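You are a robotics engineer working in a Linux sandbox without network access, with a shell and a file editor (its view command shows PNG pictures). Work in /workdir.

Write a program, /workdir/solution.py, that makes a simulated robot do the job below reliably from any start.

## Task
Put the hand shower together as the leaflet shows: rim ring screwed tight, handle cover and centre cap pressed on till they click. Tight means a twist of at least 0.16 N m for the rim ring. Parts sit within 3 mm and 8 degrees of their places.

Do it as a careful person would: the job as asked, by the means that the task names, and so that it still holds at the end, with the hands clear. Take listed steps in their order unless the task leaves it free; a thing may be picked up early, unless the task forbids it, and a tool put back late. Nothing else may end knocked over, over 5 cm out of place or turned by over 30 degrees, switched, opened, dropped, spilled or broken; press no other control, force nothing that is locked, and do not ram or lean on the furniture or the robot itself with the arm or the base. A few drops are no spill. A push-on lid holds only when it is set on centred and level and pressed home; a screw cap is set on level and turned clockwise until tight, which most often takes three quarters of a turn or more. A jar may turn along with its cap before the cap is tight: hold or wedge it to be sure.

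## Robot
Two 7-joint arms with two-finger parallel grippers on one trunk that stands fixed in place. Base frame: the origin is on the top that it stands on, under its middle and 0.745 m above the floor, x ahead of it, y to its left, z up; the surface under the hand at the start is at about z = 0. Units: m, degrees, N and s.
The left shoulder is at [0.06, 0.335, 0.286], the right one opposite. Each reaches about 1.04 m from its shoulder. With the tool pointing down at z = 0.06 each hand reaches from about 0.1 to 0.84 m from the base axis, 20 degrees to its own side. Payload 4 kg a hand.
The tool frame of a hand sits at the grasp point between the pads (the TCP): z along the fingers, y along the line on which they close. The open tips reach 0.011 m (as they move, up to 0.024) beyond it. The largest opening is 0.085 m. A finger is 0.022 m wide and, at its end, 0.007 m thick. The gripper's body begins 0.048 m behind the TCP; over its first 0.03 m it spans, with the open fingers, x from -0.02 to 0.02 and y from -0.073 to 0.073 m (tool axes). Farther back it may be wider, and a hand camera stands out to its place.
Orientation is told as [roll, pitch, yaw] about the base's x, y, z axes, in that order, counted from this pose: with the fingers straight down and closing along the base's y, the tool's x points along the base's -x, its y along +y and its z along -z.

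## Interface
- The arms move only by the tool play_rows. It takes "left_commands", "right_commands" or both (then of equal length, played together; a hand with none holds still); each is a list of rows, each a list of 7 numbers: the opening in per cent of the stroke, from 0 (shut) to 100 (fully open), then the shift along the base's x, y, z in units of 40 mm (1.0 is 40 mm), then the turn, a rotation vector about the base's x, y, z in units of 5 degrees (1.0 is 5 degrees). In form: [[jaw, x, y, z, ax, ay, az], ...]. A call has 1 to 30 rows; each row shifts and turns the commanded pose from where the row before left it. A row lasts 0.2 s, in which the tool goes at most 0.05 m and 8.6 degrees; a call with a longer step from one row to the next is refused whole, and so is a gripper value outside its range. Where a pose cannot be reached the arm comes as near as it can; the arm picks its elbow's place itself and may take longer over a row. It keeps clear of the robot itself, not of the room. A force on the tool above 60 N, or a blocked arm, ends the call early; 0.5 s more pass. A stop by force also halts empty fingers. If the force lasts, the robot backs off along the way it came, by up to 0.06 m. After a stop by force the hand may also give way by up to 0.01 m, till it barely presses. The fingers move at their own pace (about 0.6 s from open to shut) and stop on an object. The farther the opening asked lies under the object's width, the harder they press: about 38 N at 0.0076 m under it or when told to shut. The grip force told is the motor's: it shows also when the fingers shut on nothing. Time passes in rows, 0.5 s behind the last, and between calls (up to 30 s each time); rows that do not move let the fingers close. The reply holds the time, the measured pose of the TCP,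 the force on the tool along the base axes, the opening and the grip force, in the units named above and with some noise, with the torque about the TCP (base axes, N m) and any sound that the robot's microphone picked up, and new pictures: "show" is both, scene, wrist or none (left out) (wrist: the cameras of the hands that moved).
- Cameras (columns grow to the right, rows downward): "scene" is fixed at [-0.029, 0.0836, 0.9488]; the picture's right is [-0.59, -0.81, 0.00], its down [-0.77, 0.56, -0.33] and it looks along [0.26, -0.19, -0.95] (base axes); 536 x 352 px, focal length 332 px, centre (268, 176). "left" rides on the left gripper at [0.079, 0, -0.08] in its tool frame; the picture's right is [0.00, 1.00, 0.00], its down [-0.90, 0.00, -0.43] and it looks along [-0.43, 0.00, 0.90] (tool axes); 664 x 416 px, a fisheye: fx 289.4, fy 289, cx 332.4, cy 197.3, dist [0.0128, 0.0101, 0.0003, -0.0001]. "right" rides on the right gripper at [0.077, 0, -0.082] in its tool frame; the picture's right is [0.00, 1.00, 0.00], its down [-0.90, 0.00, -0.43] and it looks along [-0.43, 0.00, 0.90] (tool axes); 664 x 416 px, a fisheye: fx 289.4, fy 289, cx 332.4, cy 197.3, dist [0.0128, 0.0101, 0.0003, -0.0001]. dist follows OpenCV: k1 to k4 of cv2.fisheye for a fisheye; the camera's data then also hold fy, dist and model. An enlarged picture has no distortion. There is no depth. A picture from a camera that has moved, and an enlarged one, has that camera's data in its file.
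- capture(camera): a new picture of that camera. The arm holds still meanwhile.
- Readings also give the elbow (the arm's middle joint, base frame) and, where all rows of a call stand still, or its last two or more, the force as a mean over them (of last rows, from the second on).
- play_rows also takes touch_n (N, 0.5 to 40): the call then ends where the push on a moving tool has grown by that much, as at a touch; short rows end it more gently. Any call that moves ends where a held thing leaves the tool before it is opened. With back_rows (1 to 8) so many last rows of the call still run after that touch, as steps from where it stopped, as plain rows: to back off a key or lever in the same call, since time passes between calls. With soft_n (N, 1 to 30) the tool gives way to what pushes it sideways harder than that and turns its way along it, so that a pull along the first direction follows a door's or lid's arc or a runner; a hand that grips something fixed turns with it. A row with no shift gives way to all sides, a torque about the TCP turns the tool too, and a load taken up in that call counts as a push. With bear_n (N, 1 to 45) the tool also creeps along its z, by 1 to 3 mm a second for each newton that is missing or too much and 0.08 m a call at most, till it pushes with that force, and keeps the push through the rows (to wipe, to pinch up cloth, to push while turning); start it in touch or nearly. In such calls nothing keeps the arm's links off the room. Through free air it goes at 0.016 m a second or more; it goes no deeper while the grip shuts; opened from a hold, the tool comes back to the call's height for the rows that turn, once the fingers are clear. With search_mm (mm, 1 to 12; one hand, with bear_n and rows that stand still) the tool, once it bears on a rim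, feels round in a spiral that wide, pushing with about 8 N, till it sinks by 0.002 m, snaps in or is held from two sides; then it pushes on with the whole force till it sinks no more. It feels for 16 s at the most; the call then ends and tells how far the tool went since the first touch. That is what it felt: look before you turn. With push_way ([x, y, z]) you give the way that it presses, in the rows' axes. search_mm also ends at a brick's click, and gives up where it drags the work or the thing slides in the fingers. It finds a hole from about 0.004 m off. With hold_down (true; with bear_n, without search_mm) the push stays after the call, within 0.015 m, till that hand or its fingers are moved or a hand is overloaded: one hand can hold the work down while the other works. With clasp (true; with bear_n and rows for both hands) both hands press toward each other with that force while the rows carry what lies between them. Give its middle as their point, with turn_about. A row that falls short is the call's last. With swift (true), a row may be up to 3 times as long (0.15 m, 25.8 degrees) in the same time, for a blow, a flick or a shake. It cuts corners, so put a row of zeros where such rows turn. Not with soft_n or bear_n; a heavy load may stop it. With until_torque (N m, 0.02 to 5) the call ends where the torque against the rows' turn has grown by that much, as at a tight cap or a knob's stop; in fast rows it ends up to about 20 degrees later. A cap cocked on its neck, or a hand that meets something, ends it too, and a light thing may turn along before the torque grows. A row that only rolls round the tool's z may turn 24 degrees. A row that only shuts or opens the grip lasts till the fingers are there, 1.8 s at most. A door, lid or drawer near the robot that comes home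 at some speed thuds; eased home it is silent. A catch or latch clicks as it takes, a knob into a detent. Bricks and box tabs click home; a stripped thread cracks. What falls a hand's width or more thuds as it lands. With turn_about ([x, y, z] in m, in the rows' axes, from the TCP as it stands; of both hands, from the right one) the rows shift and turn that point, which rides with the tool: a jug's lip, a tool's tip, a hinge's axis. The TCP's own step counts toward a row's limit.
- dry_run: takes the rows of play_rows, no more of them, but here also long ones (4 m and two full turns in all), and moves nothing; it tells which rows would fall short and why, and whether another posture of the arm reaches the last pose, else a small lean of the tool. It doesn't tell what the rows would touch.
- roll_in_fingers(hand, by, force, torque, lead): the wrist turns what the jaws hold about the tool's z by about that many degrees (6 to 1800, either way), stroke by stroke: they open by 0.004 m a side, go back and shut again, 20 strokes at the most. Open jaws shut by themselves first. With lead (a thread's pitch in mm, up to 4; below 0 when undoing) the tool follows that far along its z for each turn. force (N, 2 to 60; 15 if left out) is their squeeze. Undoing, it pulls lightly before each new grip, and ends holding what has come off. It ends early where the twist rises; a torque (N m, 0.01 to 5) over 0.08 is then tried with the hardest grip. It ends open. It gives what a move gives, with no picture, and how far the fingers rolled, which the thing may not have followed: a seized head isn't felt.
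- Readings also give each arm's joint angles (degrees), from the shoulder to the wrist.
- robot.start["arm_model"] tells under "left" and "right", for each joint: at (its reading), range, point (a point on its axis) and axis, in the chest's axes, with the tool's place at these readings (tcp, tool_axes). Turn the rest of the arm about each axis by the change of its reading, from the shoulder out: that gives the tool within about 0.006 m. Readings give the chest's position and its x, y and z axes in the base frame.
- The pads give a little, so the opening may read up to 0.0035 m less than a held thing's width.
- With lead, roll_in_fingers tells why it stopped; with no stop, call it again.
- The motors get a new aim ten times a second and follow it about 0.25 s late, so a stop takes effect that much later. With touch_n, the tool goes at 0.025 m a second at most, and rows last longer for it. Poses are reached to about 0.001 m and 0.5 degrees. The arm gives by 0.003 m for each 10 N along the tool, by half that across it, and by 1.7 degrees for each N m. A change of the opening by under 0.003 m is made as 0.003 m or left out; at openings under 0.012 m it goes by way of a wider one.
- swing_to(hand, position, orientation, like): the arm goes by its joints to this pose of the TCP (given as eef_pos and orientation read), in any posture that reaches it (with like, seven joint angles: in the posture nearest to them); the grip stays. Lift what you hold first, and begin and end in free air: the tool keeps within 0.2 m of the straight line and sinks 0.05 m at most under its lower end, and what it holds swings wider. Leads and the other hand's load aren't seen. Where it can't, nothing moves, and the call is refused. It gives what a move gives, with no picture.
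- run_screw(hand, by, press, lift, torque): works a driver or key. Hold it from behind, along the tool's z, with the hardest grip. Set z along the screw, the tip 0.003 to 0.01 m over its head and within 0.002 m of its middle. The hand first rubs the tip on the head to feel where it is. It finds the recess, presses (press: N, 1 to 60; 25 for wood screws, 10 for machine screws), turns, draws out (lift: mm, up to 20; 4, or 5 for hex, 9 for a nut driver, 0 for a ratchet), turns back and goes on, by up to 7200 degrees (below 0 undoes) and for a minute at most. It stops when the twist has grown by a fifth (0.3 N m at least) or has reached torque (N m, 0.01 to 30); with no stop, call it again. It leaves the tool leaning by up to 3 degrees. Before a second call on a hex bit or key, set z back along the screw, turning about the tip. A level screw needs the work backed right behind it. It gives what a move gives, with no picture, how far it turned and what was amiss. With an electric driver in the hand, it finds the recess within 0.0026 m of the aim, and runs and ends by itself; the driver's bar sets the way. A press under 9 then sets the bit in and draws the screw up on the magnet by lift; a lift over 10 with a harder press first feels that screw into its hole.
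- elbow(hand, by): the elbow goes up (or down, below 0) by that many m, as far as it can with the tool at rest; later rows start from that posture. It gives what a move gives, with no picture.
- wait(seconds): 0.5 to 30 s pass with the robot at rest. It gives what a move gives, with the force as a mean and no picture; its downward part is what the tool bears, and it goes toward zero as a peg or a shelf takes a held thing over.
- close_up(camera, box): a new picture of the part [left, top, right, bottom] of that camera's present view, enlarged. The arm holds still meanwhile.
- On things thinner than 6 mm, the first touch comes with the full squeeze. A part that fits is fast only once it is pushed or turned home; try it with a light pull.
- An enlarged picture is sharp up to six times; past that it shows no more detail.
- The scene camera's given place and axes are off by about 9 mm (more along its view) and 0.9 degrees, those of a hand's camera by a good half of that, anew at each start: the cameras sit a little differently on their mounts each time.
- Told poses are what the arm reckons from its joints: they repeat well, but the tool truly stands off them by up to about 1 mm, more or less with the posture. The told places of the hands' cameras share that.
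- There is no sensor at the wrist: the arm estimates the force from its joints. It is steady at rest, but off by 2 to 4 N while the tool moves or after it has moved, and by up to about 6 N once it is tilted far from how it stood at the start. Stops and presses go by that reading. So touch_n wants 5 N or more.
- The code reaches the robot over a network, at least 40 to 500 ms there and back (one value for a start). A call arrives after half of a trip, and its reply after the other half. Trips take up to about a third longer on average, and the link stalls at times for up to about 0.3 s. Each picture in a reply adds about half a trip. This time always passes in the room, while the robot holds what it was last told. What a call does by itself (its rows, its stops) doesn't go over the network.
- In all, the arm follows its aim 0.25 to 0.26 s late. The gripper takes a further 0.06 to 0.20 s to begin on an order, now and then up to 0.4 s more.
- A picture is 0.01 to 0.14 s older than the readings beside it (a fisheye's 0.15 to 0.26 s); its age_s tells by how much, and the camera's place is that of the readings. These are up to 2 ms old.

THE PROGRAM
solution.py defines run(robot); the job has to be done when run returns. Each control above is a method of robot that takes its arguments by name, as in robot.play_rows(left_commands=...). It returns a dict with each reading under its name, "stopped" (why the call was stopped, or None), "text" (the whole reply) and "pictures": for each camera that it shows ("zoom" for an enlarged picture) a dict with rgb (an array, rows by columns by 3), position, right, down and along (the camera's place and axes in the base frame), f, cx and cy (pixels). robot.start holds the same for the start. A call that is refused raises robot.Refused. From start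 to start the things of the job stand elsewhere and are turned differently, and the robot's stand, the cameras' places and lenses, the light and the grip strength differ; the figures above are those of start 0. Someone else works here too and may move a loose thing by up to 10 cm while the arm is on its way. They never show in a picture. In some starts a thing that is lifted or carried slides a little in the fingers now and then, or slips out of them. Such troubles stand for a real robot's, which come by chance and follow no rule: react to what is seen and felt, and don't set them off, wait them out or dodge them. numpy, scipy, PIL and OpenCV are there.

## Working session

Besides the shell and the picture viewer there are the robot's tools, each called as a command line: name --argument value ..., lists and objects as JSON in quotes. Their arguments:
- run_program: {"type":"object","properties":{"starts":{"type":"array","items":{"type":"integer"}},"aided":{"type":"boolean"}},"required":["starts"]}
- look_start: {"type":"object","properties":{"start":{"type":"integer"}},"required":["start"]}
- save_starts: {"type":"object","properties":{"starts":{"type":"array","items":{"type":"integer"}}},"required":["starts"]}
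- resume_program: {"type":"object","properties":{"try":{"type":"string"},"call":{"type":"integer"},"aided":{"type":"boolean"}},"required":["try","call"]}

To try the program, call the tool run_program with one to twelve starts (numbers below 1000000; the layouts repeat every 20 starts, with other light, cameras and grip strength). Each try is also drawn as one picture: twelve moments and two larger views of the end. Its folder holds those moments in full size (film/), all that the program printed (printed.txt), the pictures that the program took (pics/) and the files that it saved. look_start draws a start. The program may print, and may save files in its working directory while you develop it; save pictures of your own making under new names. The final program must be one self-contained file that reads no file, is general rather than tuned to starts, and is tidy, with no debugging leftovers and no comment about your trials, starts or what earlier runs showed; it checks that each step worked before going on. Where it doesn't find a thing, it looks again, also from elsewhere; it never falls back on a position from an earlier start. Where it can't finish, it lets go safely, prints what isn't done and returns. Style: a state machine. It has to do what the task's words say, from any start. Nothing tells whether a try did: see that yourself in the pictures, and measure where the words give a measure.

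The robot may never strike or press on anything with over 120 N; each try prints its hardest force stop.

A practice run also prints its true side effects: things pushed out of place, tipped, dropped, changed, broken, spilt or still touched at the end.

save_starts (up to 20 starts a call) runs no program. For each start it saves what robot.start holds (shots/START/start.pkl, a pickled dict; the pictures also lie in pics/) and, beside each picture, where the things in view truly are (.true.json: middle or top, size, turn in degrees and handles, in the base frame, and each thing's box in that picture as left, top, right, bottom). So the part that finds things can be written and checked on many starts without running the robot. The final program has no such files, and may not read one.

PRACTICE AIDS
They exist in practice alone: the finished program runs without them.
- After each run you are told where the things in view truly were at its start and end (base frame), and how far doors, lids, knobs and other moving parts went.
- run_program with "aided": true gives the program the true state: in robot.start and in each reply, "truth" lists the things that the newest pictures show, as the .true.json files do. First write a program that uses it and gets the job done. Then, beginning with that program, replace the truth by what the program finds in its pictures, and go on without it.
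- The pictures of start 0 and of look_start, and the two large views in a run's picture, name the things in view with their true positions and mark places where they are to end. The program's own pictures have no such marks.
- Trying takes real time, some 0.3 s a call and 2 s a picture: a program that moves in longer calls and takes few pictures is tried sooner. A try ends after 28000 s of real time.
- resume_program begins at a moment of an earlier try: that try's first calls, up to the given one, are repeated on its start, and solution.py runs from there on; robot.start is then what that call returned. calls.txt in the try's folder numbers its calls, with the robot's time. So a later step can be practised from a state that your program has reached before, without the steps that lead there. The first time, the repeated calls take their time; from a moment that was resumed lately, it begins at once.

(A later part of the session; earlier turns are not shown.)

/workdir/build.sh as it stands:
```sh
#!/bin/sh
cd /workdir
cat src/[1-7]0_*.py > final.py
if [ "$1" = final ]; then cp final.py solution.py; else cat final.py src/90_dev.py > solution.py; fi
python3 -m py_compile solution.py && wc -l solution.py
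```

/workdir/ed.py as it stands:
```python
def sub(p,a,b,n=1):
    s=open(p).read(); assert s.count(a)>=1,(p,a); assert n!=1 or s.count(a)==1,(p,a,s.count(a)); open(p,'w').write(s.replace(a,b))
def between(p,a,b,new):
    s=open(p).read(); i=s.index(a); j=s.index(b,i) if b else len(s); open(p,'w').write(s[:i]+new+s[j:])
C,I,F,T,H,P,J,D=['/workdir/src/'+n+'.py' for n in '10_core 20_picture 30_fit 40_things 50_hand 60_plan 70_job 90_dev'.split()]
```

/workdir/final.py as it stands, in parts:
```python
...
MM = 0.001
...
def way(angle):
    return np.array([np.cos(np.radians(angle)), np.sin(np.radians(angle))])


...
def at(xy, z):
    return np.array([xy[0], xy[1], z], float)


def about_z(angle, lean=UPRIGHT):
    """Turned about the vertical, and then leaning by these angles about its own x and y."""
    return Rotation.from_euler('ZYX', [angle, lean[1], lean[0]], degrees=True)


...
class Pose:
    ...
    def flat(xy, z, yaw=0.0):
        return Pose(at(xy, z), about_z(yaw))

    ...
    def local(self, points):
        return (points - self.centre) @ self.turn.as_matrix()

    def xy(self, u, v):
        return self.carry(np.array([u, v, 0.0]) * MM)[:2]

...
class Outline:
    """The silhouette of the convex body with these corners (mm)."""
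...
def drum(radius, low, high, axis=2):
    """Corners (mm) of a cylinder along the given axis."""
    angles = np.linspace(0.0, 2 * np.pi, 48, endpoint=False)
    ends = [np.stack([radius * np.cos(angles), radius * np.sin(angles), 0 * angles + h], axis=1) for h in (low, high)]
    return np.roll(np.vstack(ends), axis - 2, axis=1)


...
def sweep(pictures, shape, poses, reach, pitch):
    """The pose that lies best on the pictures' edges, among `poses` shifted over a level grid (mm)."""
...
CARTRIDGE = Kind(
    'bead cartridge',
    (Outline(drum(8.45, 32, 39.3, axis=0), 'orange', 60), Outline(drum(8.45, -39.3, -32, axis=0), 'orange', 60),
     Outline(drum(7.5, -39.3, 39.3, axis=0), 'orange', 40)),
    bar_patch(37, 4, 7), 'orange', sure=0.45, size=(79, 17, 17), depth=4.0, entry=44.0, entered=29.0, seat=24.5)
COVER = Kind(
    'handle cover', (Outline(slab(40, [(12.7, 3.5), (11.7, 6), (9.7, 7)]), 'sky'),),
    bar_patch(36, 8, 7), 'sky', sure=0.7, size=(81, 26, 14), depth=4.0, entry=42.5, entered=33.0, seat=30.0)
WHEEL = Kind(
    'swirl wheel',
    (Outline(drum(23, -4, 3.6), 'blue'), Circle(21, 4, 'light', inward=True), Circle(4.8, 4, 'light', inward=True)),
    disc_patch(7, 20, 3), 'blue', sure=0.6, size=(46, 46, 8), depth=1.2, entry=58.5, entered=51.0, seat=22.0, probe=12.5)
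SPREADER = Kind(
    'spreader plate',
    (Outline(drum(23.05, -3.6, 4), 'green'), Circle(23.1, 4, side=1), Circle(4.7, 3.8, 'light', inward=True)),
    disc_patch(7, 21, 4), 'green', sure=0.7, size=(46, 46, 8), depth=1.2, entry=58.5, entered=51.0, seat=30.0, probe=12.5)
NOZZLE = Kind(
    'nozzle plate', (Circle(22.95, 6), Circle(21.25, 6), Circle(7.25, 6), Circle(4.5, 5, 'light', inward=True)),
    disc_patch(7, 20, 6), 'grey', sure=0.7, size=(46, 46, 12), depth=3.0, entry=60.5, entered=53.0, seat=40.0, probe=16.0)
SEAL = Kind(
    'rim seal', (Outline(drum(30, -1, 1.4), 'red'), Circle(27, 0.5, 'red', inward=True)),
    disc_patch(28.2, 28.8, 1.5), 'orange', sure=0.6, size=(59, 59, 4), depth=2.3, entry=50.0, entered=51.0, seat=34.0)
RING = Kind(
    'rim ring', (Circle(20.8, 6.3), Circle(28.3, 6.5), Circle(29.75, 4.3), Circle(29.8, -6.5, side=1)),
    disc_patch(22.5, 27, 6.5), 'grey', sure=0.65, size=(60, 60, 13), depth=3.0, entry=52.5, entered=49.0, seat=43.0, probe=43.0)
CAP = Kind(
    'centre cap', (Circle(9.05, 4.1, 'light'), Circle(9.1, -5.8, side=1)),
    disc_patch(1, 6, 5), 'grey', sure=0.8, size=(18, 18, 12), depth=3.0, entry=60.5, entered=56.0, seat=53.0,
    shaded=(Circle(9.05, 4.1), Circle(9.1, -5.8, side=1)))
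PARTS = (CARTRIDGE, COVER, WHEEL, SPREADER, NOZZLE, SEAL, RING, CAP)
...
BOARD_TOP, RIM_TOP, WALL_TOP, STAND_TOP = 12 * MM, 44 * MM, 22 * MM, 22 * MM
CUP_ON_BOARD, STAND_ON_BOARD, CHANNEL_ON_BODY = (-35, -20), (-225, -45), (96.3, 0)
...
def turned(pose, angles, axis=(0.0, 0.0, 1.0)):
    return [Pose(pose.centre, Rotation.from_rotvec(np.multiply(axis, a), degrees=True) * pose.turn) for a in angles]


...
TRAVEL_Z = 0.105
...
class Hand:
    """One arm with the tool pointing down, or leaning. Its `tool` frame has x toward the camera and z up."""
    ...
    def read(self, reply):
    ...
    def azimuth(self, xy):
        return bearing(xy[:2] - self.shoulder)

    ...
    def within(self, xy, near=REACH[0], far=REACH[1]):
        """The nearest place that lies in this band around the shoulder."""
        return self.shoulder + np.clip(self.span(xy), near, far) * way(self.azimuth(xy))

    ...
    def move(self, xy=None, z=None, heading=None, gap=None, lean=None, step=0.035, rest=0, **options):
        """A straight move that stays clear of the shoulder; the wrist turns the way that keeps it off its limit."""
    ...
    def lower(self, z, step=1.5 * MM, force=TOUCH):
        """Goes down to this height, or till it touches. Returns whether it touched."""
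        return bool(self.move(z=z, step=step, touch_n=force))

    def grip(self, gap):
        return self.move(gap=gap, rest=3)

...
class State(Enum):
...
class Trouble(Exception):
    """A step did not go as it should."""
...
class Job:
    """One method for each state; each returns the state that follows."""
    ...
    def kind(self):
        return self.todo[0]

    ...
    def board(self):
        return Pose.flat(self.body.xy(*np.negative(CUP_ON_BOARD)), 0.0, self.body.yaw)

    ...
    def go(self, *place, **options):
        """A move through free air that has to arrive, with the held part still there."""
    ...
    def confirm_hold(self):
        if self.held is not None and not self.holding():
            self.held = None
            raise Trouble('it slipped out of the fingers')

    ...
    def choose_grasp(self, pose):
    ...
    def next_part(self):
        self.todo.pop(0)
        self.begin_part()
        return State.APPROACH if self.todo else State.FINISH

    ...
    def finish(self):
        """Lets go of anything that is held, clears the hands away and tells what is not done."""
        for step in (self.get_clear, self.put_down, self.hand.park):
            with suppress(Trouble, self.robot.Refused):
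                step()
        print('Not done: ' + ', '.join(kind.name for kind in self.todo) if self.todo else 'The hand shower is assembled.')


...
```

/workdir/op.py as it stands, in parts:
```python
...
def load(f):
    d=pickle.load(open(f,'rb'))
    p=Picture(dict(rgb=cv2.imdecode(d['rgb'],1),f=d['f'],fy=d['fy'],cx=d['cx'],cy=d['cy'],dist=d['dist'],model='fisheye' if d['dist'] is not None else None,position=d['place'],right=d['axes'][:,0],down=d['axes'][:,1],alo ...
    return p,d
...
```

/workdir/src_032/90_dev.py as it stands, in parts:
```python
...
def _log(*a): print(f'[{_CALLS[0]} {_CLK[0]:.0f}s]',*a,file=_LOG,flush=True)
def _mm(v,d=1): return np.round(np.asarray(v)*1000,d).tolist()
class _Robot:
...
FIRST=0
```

```bash
cd /workdir && python3 - <<'E'
from ed import *
between(D,'KEEP=True',None,'''KEEP=False
_VIEWS=[]
_view=Hand.view
def _vw(s,*a):
    p=_view(s,*a); _VIEWS.append(p); del _VIEWS[:-6]; return p
Hand.view=_vw
def _ser(p): return dict(rgb=cv2.imencode('.png',p.rgb)[1],f=p.f,fy=p.fy,cx=p.cx,cy=p.cy,dist=p.dist,place=p.place,axes=p.axes,tint=p.tint)
def _ps(p): return None if p is None else (p.centre,p.turn.as_quat())
def _save(tag,s,**k):
    _N[0]+=1; _pk.dump(dict(kind=s.kind.name,pics=[_ser(p) for p in _VIEWS],truth=dict(_T),body=_ps(s.body),todo=[k.name for k in s.todo],lying={k.name:_ps(p) for k,p in s.lying.items()},**k),open(f'd{_N[0]:03d}_{tag}.pkl','wb')); return _N[0]
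class _Skip(Exception): pass
_inspect=Job.inspect
def _insp(s,guess):
    _VIEWS.clear(); r=_inspect(s,guess); k=s.kind; t=_T.get(k.name)
    if not(s.handled or len(_VIEWS)>1): return r
    n=_save('inspect',s,guess=_ps(guess),result=_ps(r))
    if not t: return r
    c=np.array(t['centre']); tilt=t['tilt'] if k is not CARTRIDGE else (r.tilt if r else 0)
    if k is SEAL: tilt=min(tilt,180-tilt)
    near=np.linalg.norm((c-guess.centre)[:2])<.035
    ok=(r is None and not near) or (r is not None and np.linalg.norm(r.centre-c)<.004 and abs(r.tilt-tilt)<10)
    _log(f"  INSPECT d{n:03d} {k.name} {'ok' if ok else 'WRONG'} views {len(_VIEWS)} got {r and _mm(r.centre)} {r and round(r.tilt)} true {_mm(c,0)} {t['tilt']} body {_mm(s.body.local(c)[:2],0)}")
    if ok or not ASSIST: return r
    if not near: return None
    if tilt>120 and k is not CAP:
        if k in(COVER,RING): raise _Skip()
        tilt=180-tilt
    if k.long: ps=[Pose(c,about_z(t['yaw'],(ro,pi))) for ro in ((0,) if k is CARTRIDGE else range(-120,121,10)) for pi in range(-60,61,5)]; ps=[p for p in ps if k is CARTRIDGE or abs(p.tilt-tilt)<6]
    else: ps=[turned(Pose.flat(c,c[2]),[tilt],at(way(a),0.))[0] for a in range(0,360,10)]
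    shape=(Outline(drum(k.size[0]/2,-k.size[2]/2,k.size[2]/2-1),'grey'),) if k.shade=='grey' else k.shape
    return sweep(_VIEWS[-2:],shape,ps,1,1.)
Job.inspect=_insp
_survey=Job.survey
def _sv(s):
    _VIEWS.clear()
    try: r=_survey(s)
    except Trouble: r=None
    k=s.kind; t=_T.get(k.name)
    if s.handled and t:
        del _VIEWS[:max(0,[i for i,p in enumerate(_VIEWS) if p.dist is not None][-1])]; del _VIEWS[1:]
        n=_save('survey',s); c=np.array(t['centre']); g=s.lying.get(k)
        ok=g is not None and np.linalg.norm((g.centre-c)[:2])<.015
        _log(f"  SURVEY d{n:03d} {k.name} {'ok' if ok else 'WRONG'} got {g and _mm(g.centre[:2],0)} yaw {g and round(g.yaw)} true {_mm(c,0)} tilt {t['tilt']} yaw {t['yaw']}")
        if not ok and ASSIST: s.lying[k]=Pose.flat(c,.025,t['yaw']); return State.APPROACH
    if r is None: raise Trouble('it is not in view')
    return r
Job.survey=_sv
_align=Job.align; _DROPS={}; _RNG=[None]
def _al(s):
    k,h,g=s.kind,s.hand,_RNG[0]
    if _DROPS.get(k,0)>=DROPS or g.random()<.15: return _align(s)
    _DROPS[k]=_DROPS.get(k,0)+1; x=g.random(); d=way(g.uniform(0,360))
    others=[p.centre[:2] for p in s.lying.values()]+[s.board.xy(*STAND_ON_BOARD)]
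    if x<.5: target=s.body.xy(0,0)+way(g.uniform(0,360))*np.sqrt(g.random())*(.032+k.size[1]*.0005)
    elif x<.7: target=s.body.xy(g.uniform(40,150),g.uniform(-25,25))
    else: target=others[g.integers(len(others))]+way(g.uniform(0,360))*np.sqrt(g.random())*(.022+k.size[1]*.0005)
    target=h.within(target-h.turn.apply(s.held.centre)[:2],.29,.67); hd=h.azimuth(target)+g.uniform(-60,60)*(k is not SEAL)
    s.go(target-.035*d,TRAVEL_Z,hd); h.move(target+.035*d,gap=h.gap+.004); h.grip(0.); h.grip(0.)
    t=_T.get(k.name); _log(f'  DROP {k.name} at body {_mm(s.body.local(at(target,0))[:2],0)}')
    s.confirm_hold(); return _align(s)
Job.align=_al
def run(robot):
    _RNG[0]=np.random.default_rng(int(robot.start['pictures']['scene']['rgb'].sum())+SEED)
    j=Job(_Robot(robot)); j.todo=j.todo[FIRST:]; j.run()
def _run(s):
    state=State.FIND_BOARD
    while s.todo:
        s.visits+=1; skip=False
        try: state=getattr(s,state.name.lower())()
        except (Trouble,s.robot.Refused) as e: _log('TROUBLE',s.kind.name,e); s.troubles+=1; state=State.RECOVER
        except _Skip: skip=True
        if s.todo and (skip or s.troubles>9 or s.visits>80):
            t=_T.get(s.kind.name); print('SKIPPED',s.kind.name,'flipped' if skip else ''); _log('SKIPPED',s.kind.name)
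            for step in (s.get_clear,s.put_down):
                with suppress(Trouble,s.robot.Refused): step()
            s.lying.pop(s.kind,None)
            if s.kind in(WHEEL,SPREADER,NOZZLE): s.todo=[s.kind]
            state=s.next_part()
    s.finish()
DROPS=0; ASSIST=False; FIRST=0; SEED=0
#MODE
if DROPS: Job.run=_run
''')
open('/workdir/build.sh','w').write('''#!/bin/sh
# ./build.sh [final | "DROPS=2; ASSIST=True"]
cd /workdir
cat src/[1-7]0_*.py > final.py
if [ "$1" = final ]; then cp final.py solution.py; else cat final.py src/90_dev.py | sed "s/^#MODE/$1/" > solution.py; fi
python3 -m py_compile solution.py && wc -l solution.py
''')
E
./build.sh "DROPS=2; ASSIST=True"; tail -3 solution.py
cat > t15.py <<'E'
import time,sys
exec(open('/workdir/final.py').read())
import pickle
# offline smoke test of the planner with a fake robot
st=pickle.load(open(sorted(__import__('glob').glob('shots/*/start.pkl'))[0],'rb'))
class R:
    start=st
    class Refused(Exception): pass
j=Job(R()); j.body=Pose.flat((.329,-.130),RIM_TOP,-45.); j.hand=j.hands[1]
def show(k,pose):
    j.todo=list(PARTS[PARTS.index(k):]); t=time.time(); g=j.choose_grasp(pose)
    print(k.name,round(pose.tilt),g.hand.side,np.round(g.xy*1000),round(g.heading),'tips',round(g.tips*1000,1),'w',round(g.width*1000,1),g.lean,'cost',round(g.cost,1),'t',round(time.time()-t,1))
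def tilted(c,tilt,down): return turned(Pose.flat(np.array(c[:2])*MM,c[2]*MM),[tilt],at(way(down+90),0.))[0]
show(SEAL,Pose.flat((.177,-.014),.022)); show(SEAL,tilted((307,-123,35),47,162)); show(SEAL,tilted((182,-19,21),14,-45)); show(SEAL,Pose.flat((.27,-.044),.014))
show(WHEEL,tilted((253,153,14),15,120)); show(WHEEL,tilted((290,-120,33),55,165)); show(NOZZLE,Pose.flat((.323,.013),.018)); show(RING,Pose.flat((.374,-.303),.0185))
show(CAP,tilted((394,-108,21),90,30)); show(CAP,tilted((394,-108,18),180,30)); show(CAP,tilted((342,-124,55),90,30))
show(COVER,Pose.flat((.552,-.299),.019,-141)); show(CARTRIDGE,Pose.flat((.524,-.223),.0205,-129)); show(COVER,Pose(at((.552,-.299),.025),about_z(20,(90,0))))
E
python3 t15.py
```

```text
1632 solution.py
DROPS=0; ASSIST=False; FIRST=0; SEED=0
DROPS=2; ASSIST=True
if DROPS: Job.run=_run
rim seal 0 right [196. -33.] 45 tips 20.0 w 4.5 (35.0, 0.0) cost 1.6 t 0.1
rim seal 47 right [ 314. -144.] 40 tips 47.4 w 4.5 (0.0, 0.0) cost 7.8 t 0.1
rim seal 14 right [163.  -0.] 45 tips 25.3 w 4.5 (0.0, 0.0) cost 1.6 t 0.1
rim seal 0 right [244. -51.] 105 tips 11.7 w 4.5 (0.0, 0.0) cost 0.9 t 0.1
swirl wheel 15 right [252. 156.] 120 tips 10.2 w 46.0 (0.0, 0.0) cost 0.8 t 0.1
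swirl wheel 55 right [ 290. -120.] 165 tips 30.0 w 46.0 (0.0, 0.0) cost 2.1 t 0.1
nozzle plate 0 right [323.  13.] 100 tips 15.0 w 46.0 (0.0, 0.0) cost 1.0 t 0.1
rim ring 0 right [ 374. -303.] 70 tips 15.5 w 60.0 (0.0, 0.0) cost 1.6 t 0.1
centre cap 90 right [ 394. -108.] 30 tips 18.0 w 18.0 (0.0, 0.0) cost 1.8 t 0.1
centre cap 180 right [ 394. -108.] 350 tips 18.0 w 18.0 (0.0, 20.0) cost 3.0 t 0.1
centre cap 90 right [ 342. -124.] 30 tips 52.0 w 18.0 (0.0, 0.0) cost 3.0 t 0.1
handle cover 0 right [ 552. -299.] 39 tips 15.0 w 26.0 (0.0, 0.0) cost 2.1 t 0.1
bead cartridge 0 right [ 511. -239.] 51 tips 16.5 w 17.0 (0.0, 0.0) cost 6.3 t 0.1
handle cover 90 right [ 552. -299.] 20 tips 21.0 w 14.0 (0.0, 0.0) cost 2.4 t 0.1
```

run_program --starts '[40,42,43,45,46,47,48,49,50,52,53,56]' --aided true

```text
start 40: the program ran to its end; ended at 1413 s after 741 calls; force stops 0; side effects: shower beads on the floor; picture: runs/033_start40/film.png
truly, at the start (base frame, m): bead cartridge middle [0.158, -0.166, 0.02], turned 94.0 degrees; swirl wheel middle [0.133, 0.158, 0.015], turned -165.0 degrees; spreader plate middle [0.313, -0.067, 0.016], turned -22.0 degrees; nozzle plate middle [0.146, 0.093, 0.018], turned 9.0 degrees; rim seal middle [0.215, 0.165, 0.022], turned -90.0 degrees; handle cover middle [0.26, -0.25, 0.019], turned 142.0 degrees; rim ring middle [0.151, 0.008, 0.019], turned -88.0 degrees; centre cap middle [0.174, -0.232, 0.018], turned 179.0 degrees; hand shower leaflet middle [0.506, -0.041, 0.133], turned -90.0 degrees; shower body middle [0.24, -0.092, 0.033], turned -90.0 degrees; hand shower board middle [0.26, -0.06, 0.015], turned -90.0 degrees; blue pyjama top middle [0.464, -0.46, 0.039], its own corners (two of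 the hem, then the upper outer ends) [[0.32, -0.581, 0.002], [0.608, -0.58, 0.002], [0.534, -0.481, 0.047], [0.396, -0.476, 0.047]], the middle of its top edge [0.465, -0.56, 0.047], 43% lying open; folded pyjama top middle [0.464, -0.472, 0.01], turned -91.0 degrees
truly, at the end (base frame, m): bead cartridge middle [-0.353, -0.106, -0.736], turned 29.0 degrees; nozzle plate middle [0.241, -0.025, 0.04], turned -24.0 degrees; rim seal middle [0.241, -0.024, 0.034], turned 180.0 degrees; handle cover middle [0.26, -0.25, 0.019], turned 142.0 degrees; rim ring middle [0.241, -0.024, 0.043], turned -22.0 degrees; centre cap middle [0.212, -0.074, 0.018], turned -116.0 degrees; blue pyjama top middle [0.464, -0.46, 0.039], its own corners (two of the hem, then the upper outer ends) [[0.32, -0.581, 0.002], [0.608, -0.58, 0.002], [0.534, -0.481, 0.047], [0.396, -0.476, 0.047]], the middle of its top edge [0.465, -0.56, 0.047], 43% lying open; folded pyjama top middle [0.464, -0.472, 0.01], turned -91.0 degrees
SKIPPED bead cartridge 
SKIPPED handle cover 
SKIPPED centre cap 
The hand shower is assembled.

start 42: the program ran to its end; ended at 1849 s after 1106 calls; force stops 0; side effects: none; picture: runs/033_start42/film.png
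truly, at the start (base frame, m): bead cartridge middle [0.326, -0.339, 0.02], turned 37.0 degrees; swirl wheel middle [0.187, 0.099, 0.013], turned 145.0 degrees; spreader plate middle [0.163, -0.175, 0.016], turned 135.0 degrees; nozzle plate middle [0.251, -0.052, 0.018], turned 100.0 degrees; rim seal middle [0.141, -0.05, 0.022], turned -45.0 degrees; handle cover middle [0.426, -0.355, 0.019], turned 41.0 degrees; rim ring middle [0.344, -0.081, 0.019], turned 121.0 degrees; centre cap middle [0.476, -0.217, 0.018], turned 155.0 degrees; hand shower leaflet middle [0.522, -0.013, 0.133], turned -46.0 degrees; shower body middle [0.341, -0.214, 0.033], turned -45.0 degrees; hand shower board middle [0.332, -0.177, 0.015], turned -45.0 degrees
truly, at the end (base frame, m): bead cartridge middle [0.276, 0.015, 0.025], turned 111.0 degrees; nozzle plate middle [0.31, -0.073, 0.04], turned -102.0 degrees; rim seal middle [0.31, -0.073, 0.034], turned 75.0 degrees; handle cover middle [0.228, -0.213, 0.019], turned -42.0 degrees; rim ring middle [0.199, -0.153, 0.025], turned 118.0 degrees; centre cap middle [0.311, -0.073, 0.053], turned -169.0 degrees
SKIPPED handle cover flipped
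SKIPPED rim ring 
SKIPPED centre cap 
The hand shower is assembled.

start 43: the program ran to its end; ended at 1922 s after 1071 calls; force stops 0; side effects: none; picture: runs/033_start43/film.png
truly, at the start (base frame, m): bead cartridge middle [0.456, -0.432, 0.021], turned 21.0 degrees; swirl wheel middle [0.237, 0.114, 0.011], turned -48.0 degrees; spreader plate middle [0.286, -0.03, 0.016], turned -96.0 degrees; nozzle plate middle [0.206, -0.214, 0.018], turned 78.0 degrees; rim seal middle [0.141, -0.049, 0.022], turned -45.0 degrees; handle cover middle [0.352, -0.117, 0.019], turned 103.0 degrees; rim ring middle [0.48, -0.23, 0.019], turned -66.0 degrees; centre cap middle [0.52, -0.286, 0.018], turned -15.0 degrees; hand shower leaflet middle [0.52, -0.006, 0.133], turned -46.0 degrees; shower body middle [0.341, -0.214, 0.033], turned -45.0 degrees; hand shower board middle [0.332, -0.177, 0.015], turned -45.0 degrees
truly, at the end (base frame, m): bead cartridge middle [0.363, -0.234, 0.025], turned -45.0 degrees; nozzle plate middle [0.294, -0.167, 0.04], turned 165.0 degrees; rim seal middle [0.285, -0.058, 0.024], turned 61.0 degrees; handle cover middle [0.271, -0.079, 0.019], turned 124.0 degrees; rim ring middle [0.293, -0.167, 0.043], turned -14.0 degrees; centre cap middle [0.293, -0.167, 0.053], turned 89.0 degrees
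SKIPPED handle cover flipped
SKIPPED rim seal 
The hand shower is assembled.

start 45: the program crashed; ended at 190 s after 113 calls; force stops 0; side effects: none; picture: runs/033_start45/film.png
truly, at the start (base frame, m): bead cartridge middle [0.494, -0.391, 0.02], turned 137.0 degrees; swirl wheel middle [0.17, 0.074, 0.015], turned -132.0 degrees; spreader plate middle [0.244, -0.104, 0.016], turned 91.0 degrees; nozzle plate middle [0.363, -0.045, 0.018], turned -64.0 degrees; rim seal middle [0.177, -0.014, 0.022], turned -45.0 degrees; handle cover middle [0.528, -0.302, 0.019], turned -106.0 degrees; rim ring middle [0.385, -0.335, 0.019], turned 128.0 degrees; centre cap middle [0.503, -0.171, 0.018], turned -150.0 degrees; hand shower leaflet middle [0.53, 0.048, 0.133], turned -47.0 degrees; shower body middle [0.376, -0.178, 0.033], turned -45.0 degrees; hand shower board middle [0.368, -0.141, 0.015], turned -45.0 degrees
truly, at the end (base frame, m): bead cartridge middle [0.494, -0.391, 0.02], turned 137.0 degrees; swirl wheel middle [0.17, 0.074, 0.015], turned -132.0 degrees; spreader plate middle [0.244, -0.104, 0.016], turned 91.0 degrees; nozzle plate middle [0.363, -0.045, 0.018], turned -64.0 degrees; rim seal middle [0.177, -0.014, 0.022], turned -45.0 degrees; handle cover middle [0.528, -0.302, 0.019], turned -106.0 degrees; rim ring middle [0.385, -0.335, 0.019], turned 128.0 degrees; centre cap middle [0.503, -0.171, 0.018], turned -150.0 degrees; shower body middle [0.376, -0.178, 0.033], turned -45.0 degrees; hand shower board middle [0.368, -0.141, 0.015], turned -45.0 degrees; hand shower leaflet middle [0.53, 0.048, 0.133], turned -47.0 degrees
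SKIPPED bead cartridge 
Traceback (most recent call last):
  File "solution.py", line 1614, in run
    j=Job(_Robot(robot)); j.todo=j.todo[FIRST:]; j.run()
                                                 ~~~~~^^
  File "solution.py", line 1619, in _run
    try: state=getattr(s,state.name.lower())()
               ~~~~~~~~~~~~~~~~~~~~~~~~~~~~~^^
  File "solution.py", line 1586, in _sv
    try: r=_survey(s)
           ~~~~~~~^^^
  File "solution.py", line 1530, in g
    r=f(s,*a,**k); return r
  File "solution.py", line 1097, in survey
    self.use(self.hand)
    ~~~~~~~~^^^^^^^^^^^
  File "solution.py", line 1050, in use
    self.calibrate()
    ~~~~~~~~~~~~~~^^
  File "solution.py", line 1530, in g
    r=f(s,*a,**k); return r
  File "solution.py", line 1055, in calibrate
    ahead = hand.azimuth(cup.centre)
                         ^^^^^^^^^^
AttributeError: 'NoneType' object has no attribute 'centre'

start 46: the program ran to its end; ended at 1275 s after 661 calls; force stops 0; side effects: none; picture: runs/033_start46/film.png
truly, at the start (base frame, m): bead cartridge middle [0.45, -0.197, 0.021], turned 120.0 degrees; swirl wheel middle [0.229, 0.1, 0.016], turned 36.0 degrees; spreader plate middle [0.346, -0.087, 0.016], turned -121.0 degrees; nozzle plate middle [0.198, -0.161, 0.018], turned -64.0 degrees; rim seal middle [0.141, -0.049, 0.022], turned -45.0 degrees; handle cover middle [0.508, -0.298, 0.019], turned -104.0 degrees; rim ring middle [0.374, -0.374, 0.019], turned 72.0 degrees; centre cap middle [0.268, -0.254, 0.018], turned 56.0 degrees; hand shower leaflet middle [0.516, -0.004, 0.133], turned -46.0 degrees; shower body middle [0.341, -0.214, 0.033], turned -45.0 degrees; hand shower board middle [0.332, -0.177, 0.015], turned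 -45.0 degrees; blue pyjama top middle [0.759, -0.315, 0.039], its own corners (two of the hem, then the upper outer ends) [[0.743, -0.503, 0.002], [0.946, -0.298, 0.002], [0.824, -0.281, 0.047], [0.723, -0.375, 0.047]], the middle of its top edge [0.831, -0.385, 0.047], 43% lying open; folded pyjama top middle [0.768, -0.324, 0.01], turned -46.0 degrees
truly, at the end (base frame, m): bead cartridge middle [0.362, -0.234, 0.025], turned -44.0 degrees; nozzle plate middle [0.294, -0.166, 0.04], turned -45.0 degrees; rim seal middle [0.293, -0.166, 0.034], turned -89.0 degrees; handle cover middle [0.073, -0.019, 0.018], turned -78.0 degrees; rim ring middle [0.294, -0.166, 0.043], turned -116.0 degrees; centre cap middle [0.029, -0.057, 0.009], turned 68.0 degrees
SKIPPED handle cover flipped
SKIPPED centre cap 
The hand shower is assembled.

start 47: the program ran to its end; ended at 2569 s after 1371 calls; force stops 0; side effects: none; picture: runs/033_start47/film.png
truly, at the start (base frame, m): bead cartridge middle [0.471, -0.153, 0.021], turned 137.0 degrees; swirl wheel middle [0.24, 0.102, 0.016], turned 148.0 degrees; spreader plate middle [0.192, -0.118, 0.016], turned 153.0 degrees; nozzle plate middle [0.32, -0.244, 0.018], turned -48.0 degrees; rim seal middle [0.177, -0.014, 0.022], turned -45.0 degrees; handle cover middle [0.436, -0.349, 0.019], turned 88.0 degrees; rim ring middle [0.34, -0.011, 0.019], turned -68.0 degrees; centre cap middle [0.258, -0.186, 0.018], turned 163.0 degrees; hand shower leaflet middle [0.547, 0.022, 0.133], turned -45.0 degrees; blue pyjama top middle [0.794, -0.28, 0.039], its own corners (two of the hem, then the upper outer ends) [[0.778, -0.468, 0.002], [0.981, -0.263, 0.002], [0.859, -0.246, 0.047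], [0.758, -0.34, 0.047]], the middle of its top edge [0.866, -0.35, 0.047], 43% lying open; hand shower board middle [0.368, -0.141, 0.015], turned -45.0 degrees; shower body middle [0.376, -0.178, 0.033], turned -45.0 degrees; folded pyjama top middle [0.804, -0.288, 0.01], turned -46.0 degrees
truly, at the end (base frame, m): bead cartridge middle [0.399, -0.199, 0.025], turned 135.0 degrees; nozzle plate middle [0.329, -0.131, 0.04], turned -42.0 degrees; rim seal middle [0.242, -0.08, 0.014], turned 1.0 degrees; handle cover middle [0.285, -0.069, 0.019], turned -60.0 degrees; rim ring middle [0.235, -0.123, 0.021], turned -106.0 degrees; centre cap middle [0.329, -0.132, 0.053], turned -23.0 degrees
SKIPPED handle cover flipped
SKIPPED rim seal 
SKIPPED rim ring 
The hand shower is assembled.

start 48: the program crashed; ended at 123 s after 60 calls; force stops 0; side effects: shower beads on the floor; picture: runs/033_start48/film.png
truly, at the start (base frame, m): bead cartridge middle [0.345, -0.268, 0.02], turned -15.0 degrees; swirl wheel middle [0.269, 0.137, 0.015], turned 88.0 degrees; spreader plate middle [0.299, -0.028, 0.016], turned 110.0 degrees; nozzle plate middle [0.387, -0.064, 0.018], turned 154.0 degrees; rim seal middle [0.177, -0.014, 0.022], turned -45.0 degrees; handle cover middle [0.498, -0.146, 0.019], turned 28.0 degrees; rim ring middle [0.563, -0.248, 0.019], turned 148.0 degrees; centre cap middle [0.433, -0.337, 0.018], turned -10.0 degrees; hand shower leaflet middle [0.544, 0.035, 0.133], turned -45.0 degrees; shower body middle [0.376, -0.178, 0.033], turned -45.0 degrees; hand shower board middle [0.368, -0.141, 0.015], turned -45.0 degrees
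truly, at the end (base frame, m): swirl wheel middle [0.269, 0.137, 0.015], turned 88.0 degrees; spreader plate middle [0.299, -0.028, 0.016], turned 110.0 degrees; nozzle plate middle [0.387, -0.064, 0.018], turned 154.0 degrees; rim seal middle [0.177, -0.014, 0.022], turned -45.0 degrees; handle cover middle [0.498, -0.146, 0.019], turned 28.0 degrees; rim ring middle [0.563, -0.248, 0.019], turned 148.0 degrees; centre cap middle [0.433, -0.337, 0.018], turned -10.0 degrees; shower body middle [0.376, -0.179, 0.033], turned -45.0 degrees; hand shower board middle [0.368, -0.141, 0.015], turned -45.0 degrees; hand shower leaflet middle [0.547, 0.045, 0.133], turned -47.0 degrees
Traceback (most recent call last):
  File "solution.py", line 1614, in run
    j=Job(_Robot(robot)); j.todo=j.todo[FIRST:]; j.run()
                                                 ~~~~~^^
  File "solution.py", line 1619, in _run
    try: state=getattr(s,state.name.lower())()
               ~~~~~~~~~~~~~~~~~~~~~~~~~~~~~^^
  File "solution.py", line 1530, in g
    r=f(s,*a,**k); return r
  File "solution.py", line 1191, in approach
    pose = self.inspect(guess)
  File "solution.py", line 1564, in _insp
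    _VIEWS.clear(); r=_inspect(s,guess); k=s.kind; t=_T.get(k.name)
                      ~~~~~~~~^^^^^^^^^
  File "solution.py", line 1177, in inspect
    tilted = fit_tilted([picture, second], kind, Pose.flat(start.centre, start.centre[2], start.yaw))
  File "solution.py", line 537, in fit_tilted
    rough = sweep(pictures, kind.shape, poses, 12, 2.0)
  File "solution.py", line 266, in sweep
    fields = {name: edge_field(picture.shade(name), sigma, name != 'any') for name in {e.shade for e in shape}}
                    ~~~~~~~~~~^^^^^^^^^^^^^^^^^^^^^^^^^^^^^^^^^^^^^^^^^^^
  File "solution.py", line 88, in edge_field
    down, right = np.gradient(blurred(shade, sigma) * sigma, axis=(0, 1))
                              ~~~~~~~^^^^^^^^^^^^^^
  File "solution.py", line 76, in blurred
    return cv2.GaussianBlur(image, (0, 0), sigma).reshape(image.shape)
           ~~~~~~~~~~~~~~~~^^^^^^^^^^^^^^^^^^^^^^
cv2.error: std::bad_alloc

start 49: the program ran to its end; ended at 1026 s after 606 calls; force stops 0; side effects: none; picture: runs/033_start49/film.png
truly, at the start (base frame, m): bead cartridge middle [0.389, -0.279, 0.021], turned -45.0 degrees; swirl wheel middle [0.282, 0.141, 0.011], turned 1.0 degrees; spreader plate middle [0.443, -0.084, 0.016], turned -46.0 degrees; nozzle plate middle [0.312, -0.035, 0.018], turned -156.0 degrees; rim seal middle [0.177, -0.014, 0.022], turned -45.0 degrees; handle cover middle [0.599, -0.261, 0.019], turned 177.0 degrees; rim ring middle [0.22, -0.1, 0.019], turned -152.0 degrees; centre cap middle [0.409, -0.052, 0.018], turned 60.0 degrees; hand shower leaflet middle [0.546, 0.038, 0.133], turned -45.0 degrees; shower body middle [0.376, -0.178, 0.033], turned -45.0 degrees; hand shower board middle [0.368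, -0.141, 0.015], turned -45.0 degrees
truly, at the end (base frame, m): bead cartridge middle [0.398, -0.199, 0.025], turned -44.0 degrees; swirl wheel middle [0.329, -0.13, 0.022], turned 145.0 degrees; spreader plate middle [0.329, -0.131, 0.03], turned -129.0 degrees; nozzle plate middle [0.329, -0.131, 0.04], turned 164.0 degrees; rim seal middle [0.328, -0.131, 0.034], turned -135.0 degrees; handle cover middle [0.301, -0.205, 0.019], turned 151.0 degrees; rim ring middle [0.329, -0.131, 0.043], turned -164.0 degrees; centre cap middle [0.329, -0.131, 0.053], turned -153.0 degrees
SKIPPED handle cover flipped
The hand shower is assembled.

start 50: the program ran to its end; ended at 1007 s after 493 calls; force stops 0; side effects: none; picture: runs/033_start50/film.png
truly, at the start (base frame, m): bead cartridge middle [0.313, -0.26, 0.02], turned 27.0 degrees; swirl wheel middle [0.245, 0.134, 0.016], turned -105.0 degrees; spreader plate middle [0.296, -0.021, 0.016], turned -163.0 degrees; nozzle plate middle [0.432, -0.115, 0.018], turned 108.0 degrees; rim seal middle [0.177, -0.014, 0.022], turned -45.0 degrees; handle cover middle [0.259, -0.204, 0.019], turned 28.0 degrees; rim ring middle [0.411, -0.329, 0.019], turned 70.0 degrees; centre cap middle [0.353, -0.298, 0.018], turned 156.0 degrees; hand shower leaflet middle [0.542, 0.035, 0.133], turned -43.0 degrees; shower body middle [0.376, -0.178, 0.033], turned -45.0 degrees; hand shower board middle [0.368, -0.141, 0.015], turned -45.0 degrees
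truly, at the end (base frame, m): bead cartridge middle [0.399, -0.197, 0.024], turned -44.0 degrees; nozzle plate middle [0.331, -0.129, 0.04], turned -75.0 degrees; rim seal middle [0.33, -0.13, 0.034], turned -79.0 degrees; handle cover middle [0.474, -0.212, 0.019], turned 74.0 degrees; rim ring middle [0.33, -0.13, 0.043], turned 116.0 degrees; centre cap middle [0.197, -0.425, 0.009], turned -101.0 degrees
SKIPPED handle cover flipped
SKIPPED centre cap 
The hand shower is assembled.

start 52: the program ran to its end; ended at 1846 s after 1049 calls; force stops 0; side effects: none; picture: runs/033_start52/film.png
truly, at the start (base frame, m): bead cartridge middle [0.309, -0.328, 0.02], turned 25.0 degrees; swirl wheel middle [0.132, -0.163, 0.015], turned 152.0 degrees; spreader plate middle [0.254, -0.012, 0.016], turned -119.0 degrees; nozzle plate middle [0.351, -0.063, 0.018], turned 61.0 degrees; rim seal middle [0.215, 0.065, 0.022], turned -90.0 degrees; handle cover middle [0.152, -0.248, 0.019], turned 63.0 degrees; rim ring middle [0.329, -0.217, 0.019], turned -144.0 degrees; centre cap middle [0.293, -0.107, 0.018], turned -20.0 degrees; blue pyjama top middle [0.464, -0.56, 0.039], its own corners (two of the hem, then the upper outer ends) [[0.32, -0.681, 0.002], [0.608, -0.68, 0.002], [0.534, -0.581, 0.047], [0.396, -0.576, 0.047]], the middle of its top edge [0.465, -0.66, 0.047], 43% lying open; hand shower leaflet middle [0.499, -0.175, 0.133], turned -90.0 degrees; folded pyjama top middle [0.464, -0.572, 0.01], turned -91.0 degrees; hand shower board middle [0.26, -0.16, 0.015], turned -90.0 degrees; shower body middle [0.24, -0.192, 0.033], turned -90.0 degrees
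truly, at the end (base frame, m): bead cartridge middle [0.187, -0.095, 0.02], turned 46.0 degrees; nozzle plate middle [0.24, -0.125, 0.04], turned -36.0 degrees; rim seal middle [0.24, -0.125, 0.034], turned 172.0 degrees; handle cover middle [0.181, -0.064, 0.019], turned -146.0 degrees; rim ring middle [0.219, -0.039, 0.027], turned 31.0 degrees; centre cap middle [0.24, -0.125, 0.053], turned -128.0 degrees; blue pyjama top middle [0.464, -0.56, 0.039], its own corners (two of the hem, then the upper outer ends) [[0.32, -0.681, 0.002], [0.608, -0.68, 0.002], [0.534, -0.581, 0.047], [0.396, -0.576, 0.047]], the middle of its top edge [0.465, -0.66, 0.047], 43% lying open; folded pyjama top middle [0.464, -0.572, 0.01], turned -91.0 degrees
SKIPPED bead cartridge 
SKIPPED handle cover flipped
SKIPPED rim ring 
The hand shower is assembled.

start 53: the program ran to its end; ended at 2200 s after 1207 calls; force stops 0; side effects: none; picture: runs/033_start53/film.png
truly, at the start (base frame, m): bead cartridge middle [0.35, -0.283, 0.021], turned -152.0 degrees; swirl wheel middle [0.358, 0.177, 0.016], turned -25.0 degrees; spreader plate middle [0.161, -0.07, 0.016], turned 163.0 degrees; nozzle plate middle [0.33, -0.089, 0.018], turned 159.0 degrees; rim seal middle [0.215, 0.165, 0.022], turned -90.0 degrees; handle cover middle [0.16, 0.062, 0.019], turned 35.0 degrees; rim ring middle [0.33, -0.165, 0.019], turned -90.0 degrees; centre cap middle [0.183, -0.292, 0.018], turned -73.0 degrees; hand shower leaflet middle [0.51, -0.06, 0.133], turned -90.0 degrees; blue pyjama top middle [0.464, -0.46, 0.039], its own corners (two of the hem, then the upper outer ends) [[0.32, -0.581, 0.002], [0.608, -0.58, 0.002], [0.534, -0.481, 0.047], [0.396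, -0.476, 0.047]], the middle of its top edge [0.465, -0.56, 0.047], 43% lying open; folded pyjama top middle [0.464, -0.472, 0.01], turned -91.0 degrees; shower body middle [0.24, -0.092, 0.033], turned -90.0 degrees; hand shower board middle [0.26, -0.06, 0.015], turned -90.0 degrees
truly, at the end (base frame, m): bead cartridge middle [0.395, 0.049, 0.009], turned -90.0 degrees; nozzle plate middle [0.24, -0.025, 0.04], turned -43.0 degrees; rim seal middle [0.256, 0.08, 0.021], turned 75.0 degrees; handle cover middle [0.212, 0.057, 0.019], turned 75.0 degrees; rim ring middle [0.239, -0.025, 0.043], turned -112.0 degrees; centre cap middle [0.305, -0.106, 0.018], turned -111.0 degrees; blue pyjama top middle [0.464, -0.46, 0.039], its own corners (two of the hem, then the upper outer ends) [[0.32, -0.581, 0.002], [0.608, -0.58, 0.002], [0.534, -0.481, 0.047], [0.396, -0.476, 0.047]], the middle of its top edge [0.465, -0.56, 0.047], 43% lying open; folded pyjama top middle [0.464, -0.472, 0.01], turned -91.0 degrees
SKIPPED bead cartridge 
SKIPPED handle cover flipped
SKIPPED rim seal 
SKIPPED centre cap 
The hand shower is assembled.

start 56: the program ran to its end; ended at 1835 s after 1040 calls; force stops 0; side effects: none; picture: runs/033_start56/film.png
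truly, at the start (base frame, m): bead cartridge middle [0.325, -0.275, 0.021], turned -90.0 degrees; swirl wheel middle [0.334, 0.219, 0.016], turned -116.0 degrees; spreader plate middle [0.152, -0.153, 0.016], turned -41.0 degrees; nozzle plate middle [0.143, 0.081, 0.018], turned 133.0 degrees; rim seal middle [0.215, 0.165, 0.022], turned -90.0 degrees; handle cover middle [0.198, -0.333, 0.019], turned -68.0 degrees; rim ring middle [0.336, -0.146, 0.019], turned 47.0 degrees; centre cap middle [0.348, -0.056, 0.018], turned 61.0 degrees; hand shower leaflet middle [0.505, -0.075, 0.133], turned -91.0 degrees; blue pyjama top middle [0.464, -0.46, 0.039], its own corners (two of the hem, then the upper outer ends) [[0.32, -0.581, 0.002], [0.608, -0.58, 0.002], [0.534, -0.481, 0.047], [0.396, -0.476, 0.047]], the middle of its top edge [0.465, -0.56, 0.047], 43% lying open; shower body middle [0.24, -0.092, 0.033], turned -90.0 degrees; hand shower board middle [0.26, -0.06, 0.015], turned -90.0 degrees
truly, at the end (base frame, m): bead cartridge middle [0.394, 0.077, 0.008], turned -90.0 degrees; nozzle plate middle [0.241, -0.025, 0.04], turned 122.0 degrees; rim seal middle [0.242, -0.025, 0.034], turned -90.0 degrees; handle cover middle [0.279, -0.152, 0.026], turned -8.0 degrees; rim ring middle [0.24, -0.025, 0.043], turned -38.0 degrees; centre cap middle [0.28, -0.152, 0.028], turned 106.0 degrees; blue pyjama top middle [0.464, -0.46, 0.039], its own corners (two of the hem, then the upper outer ends) [[0.32, -0.581, 0.002], [0.608, -0.58, 0.002], [0.534, -0.481, 0.047], [0.396, -0.476, 0.047]], the middle of its top edge [0.465, -0.56, 0.047], 43% lying open; folded pyjama top middle [0.464, -0.472, 0.01], turned -91.0 degrees
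SKIPPED bead cartridge 
SKIPPED handle cover flipped
SKIPPED centre cap 
The hand shower is assembled.
```

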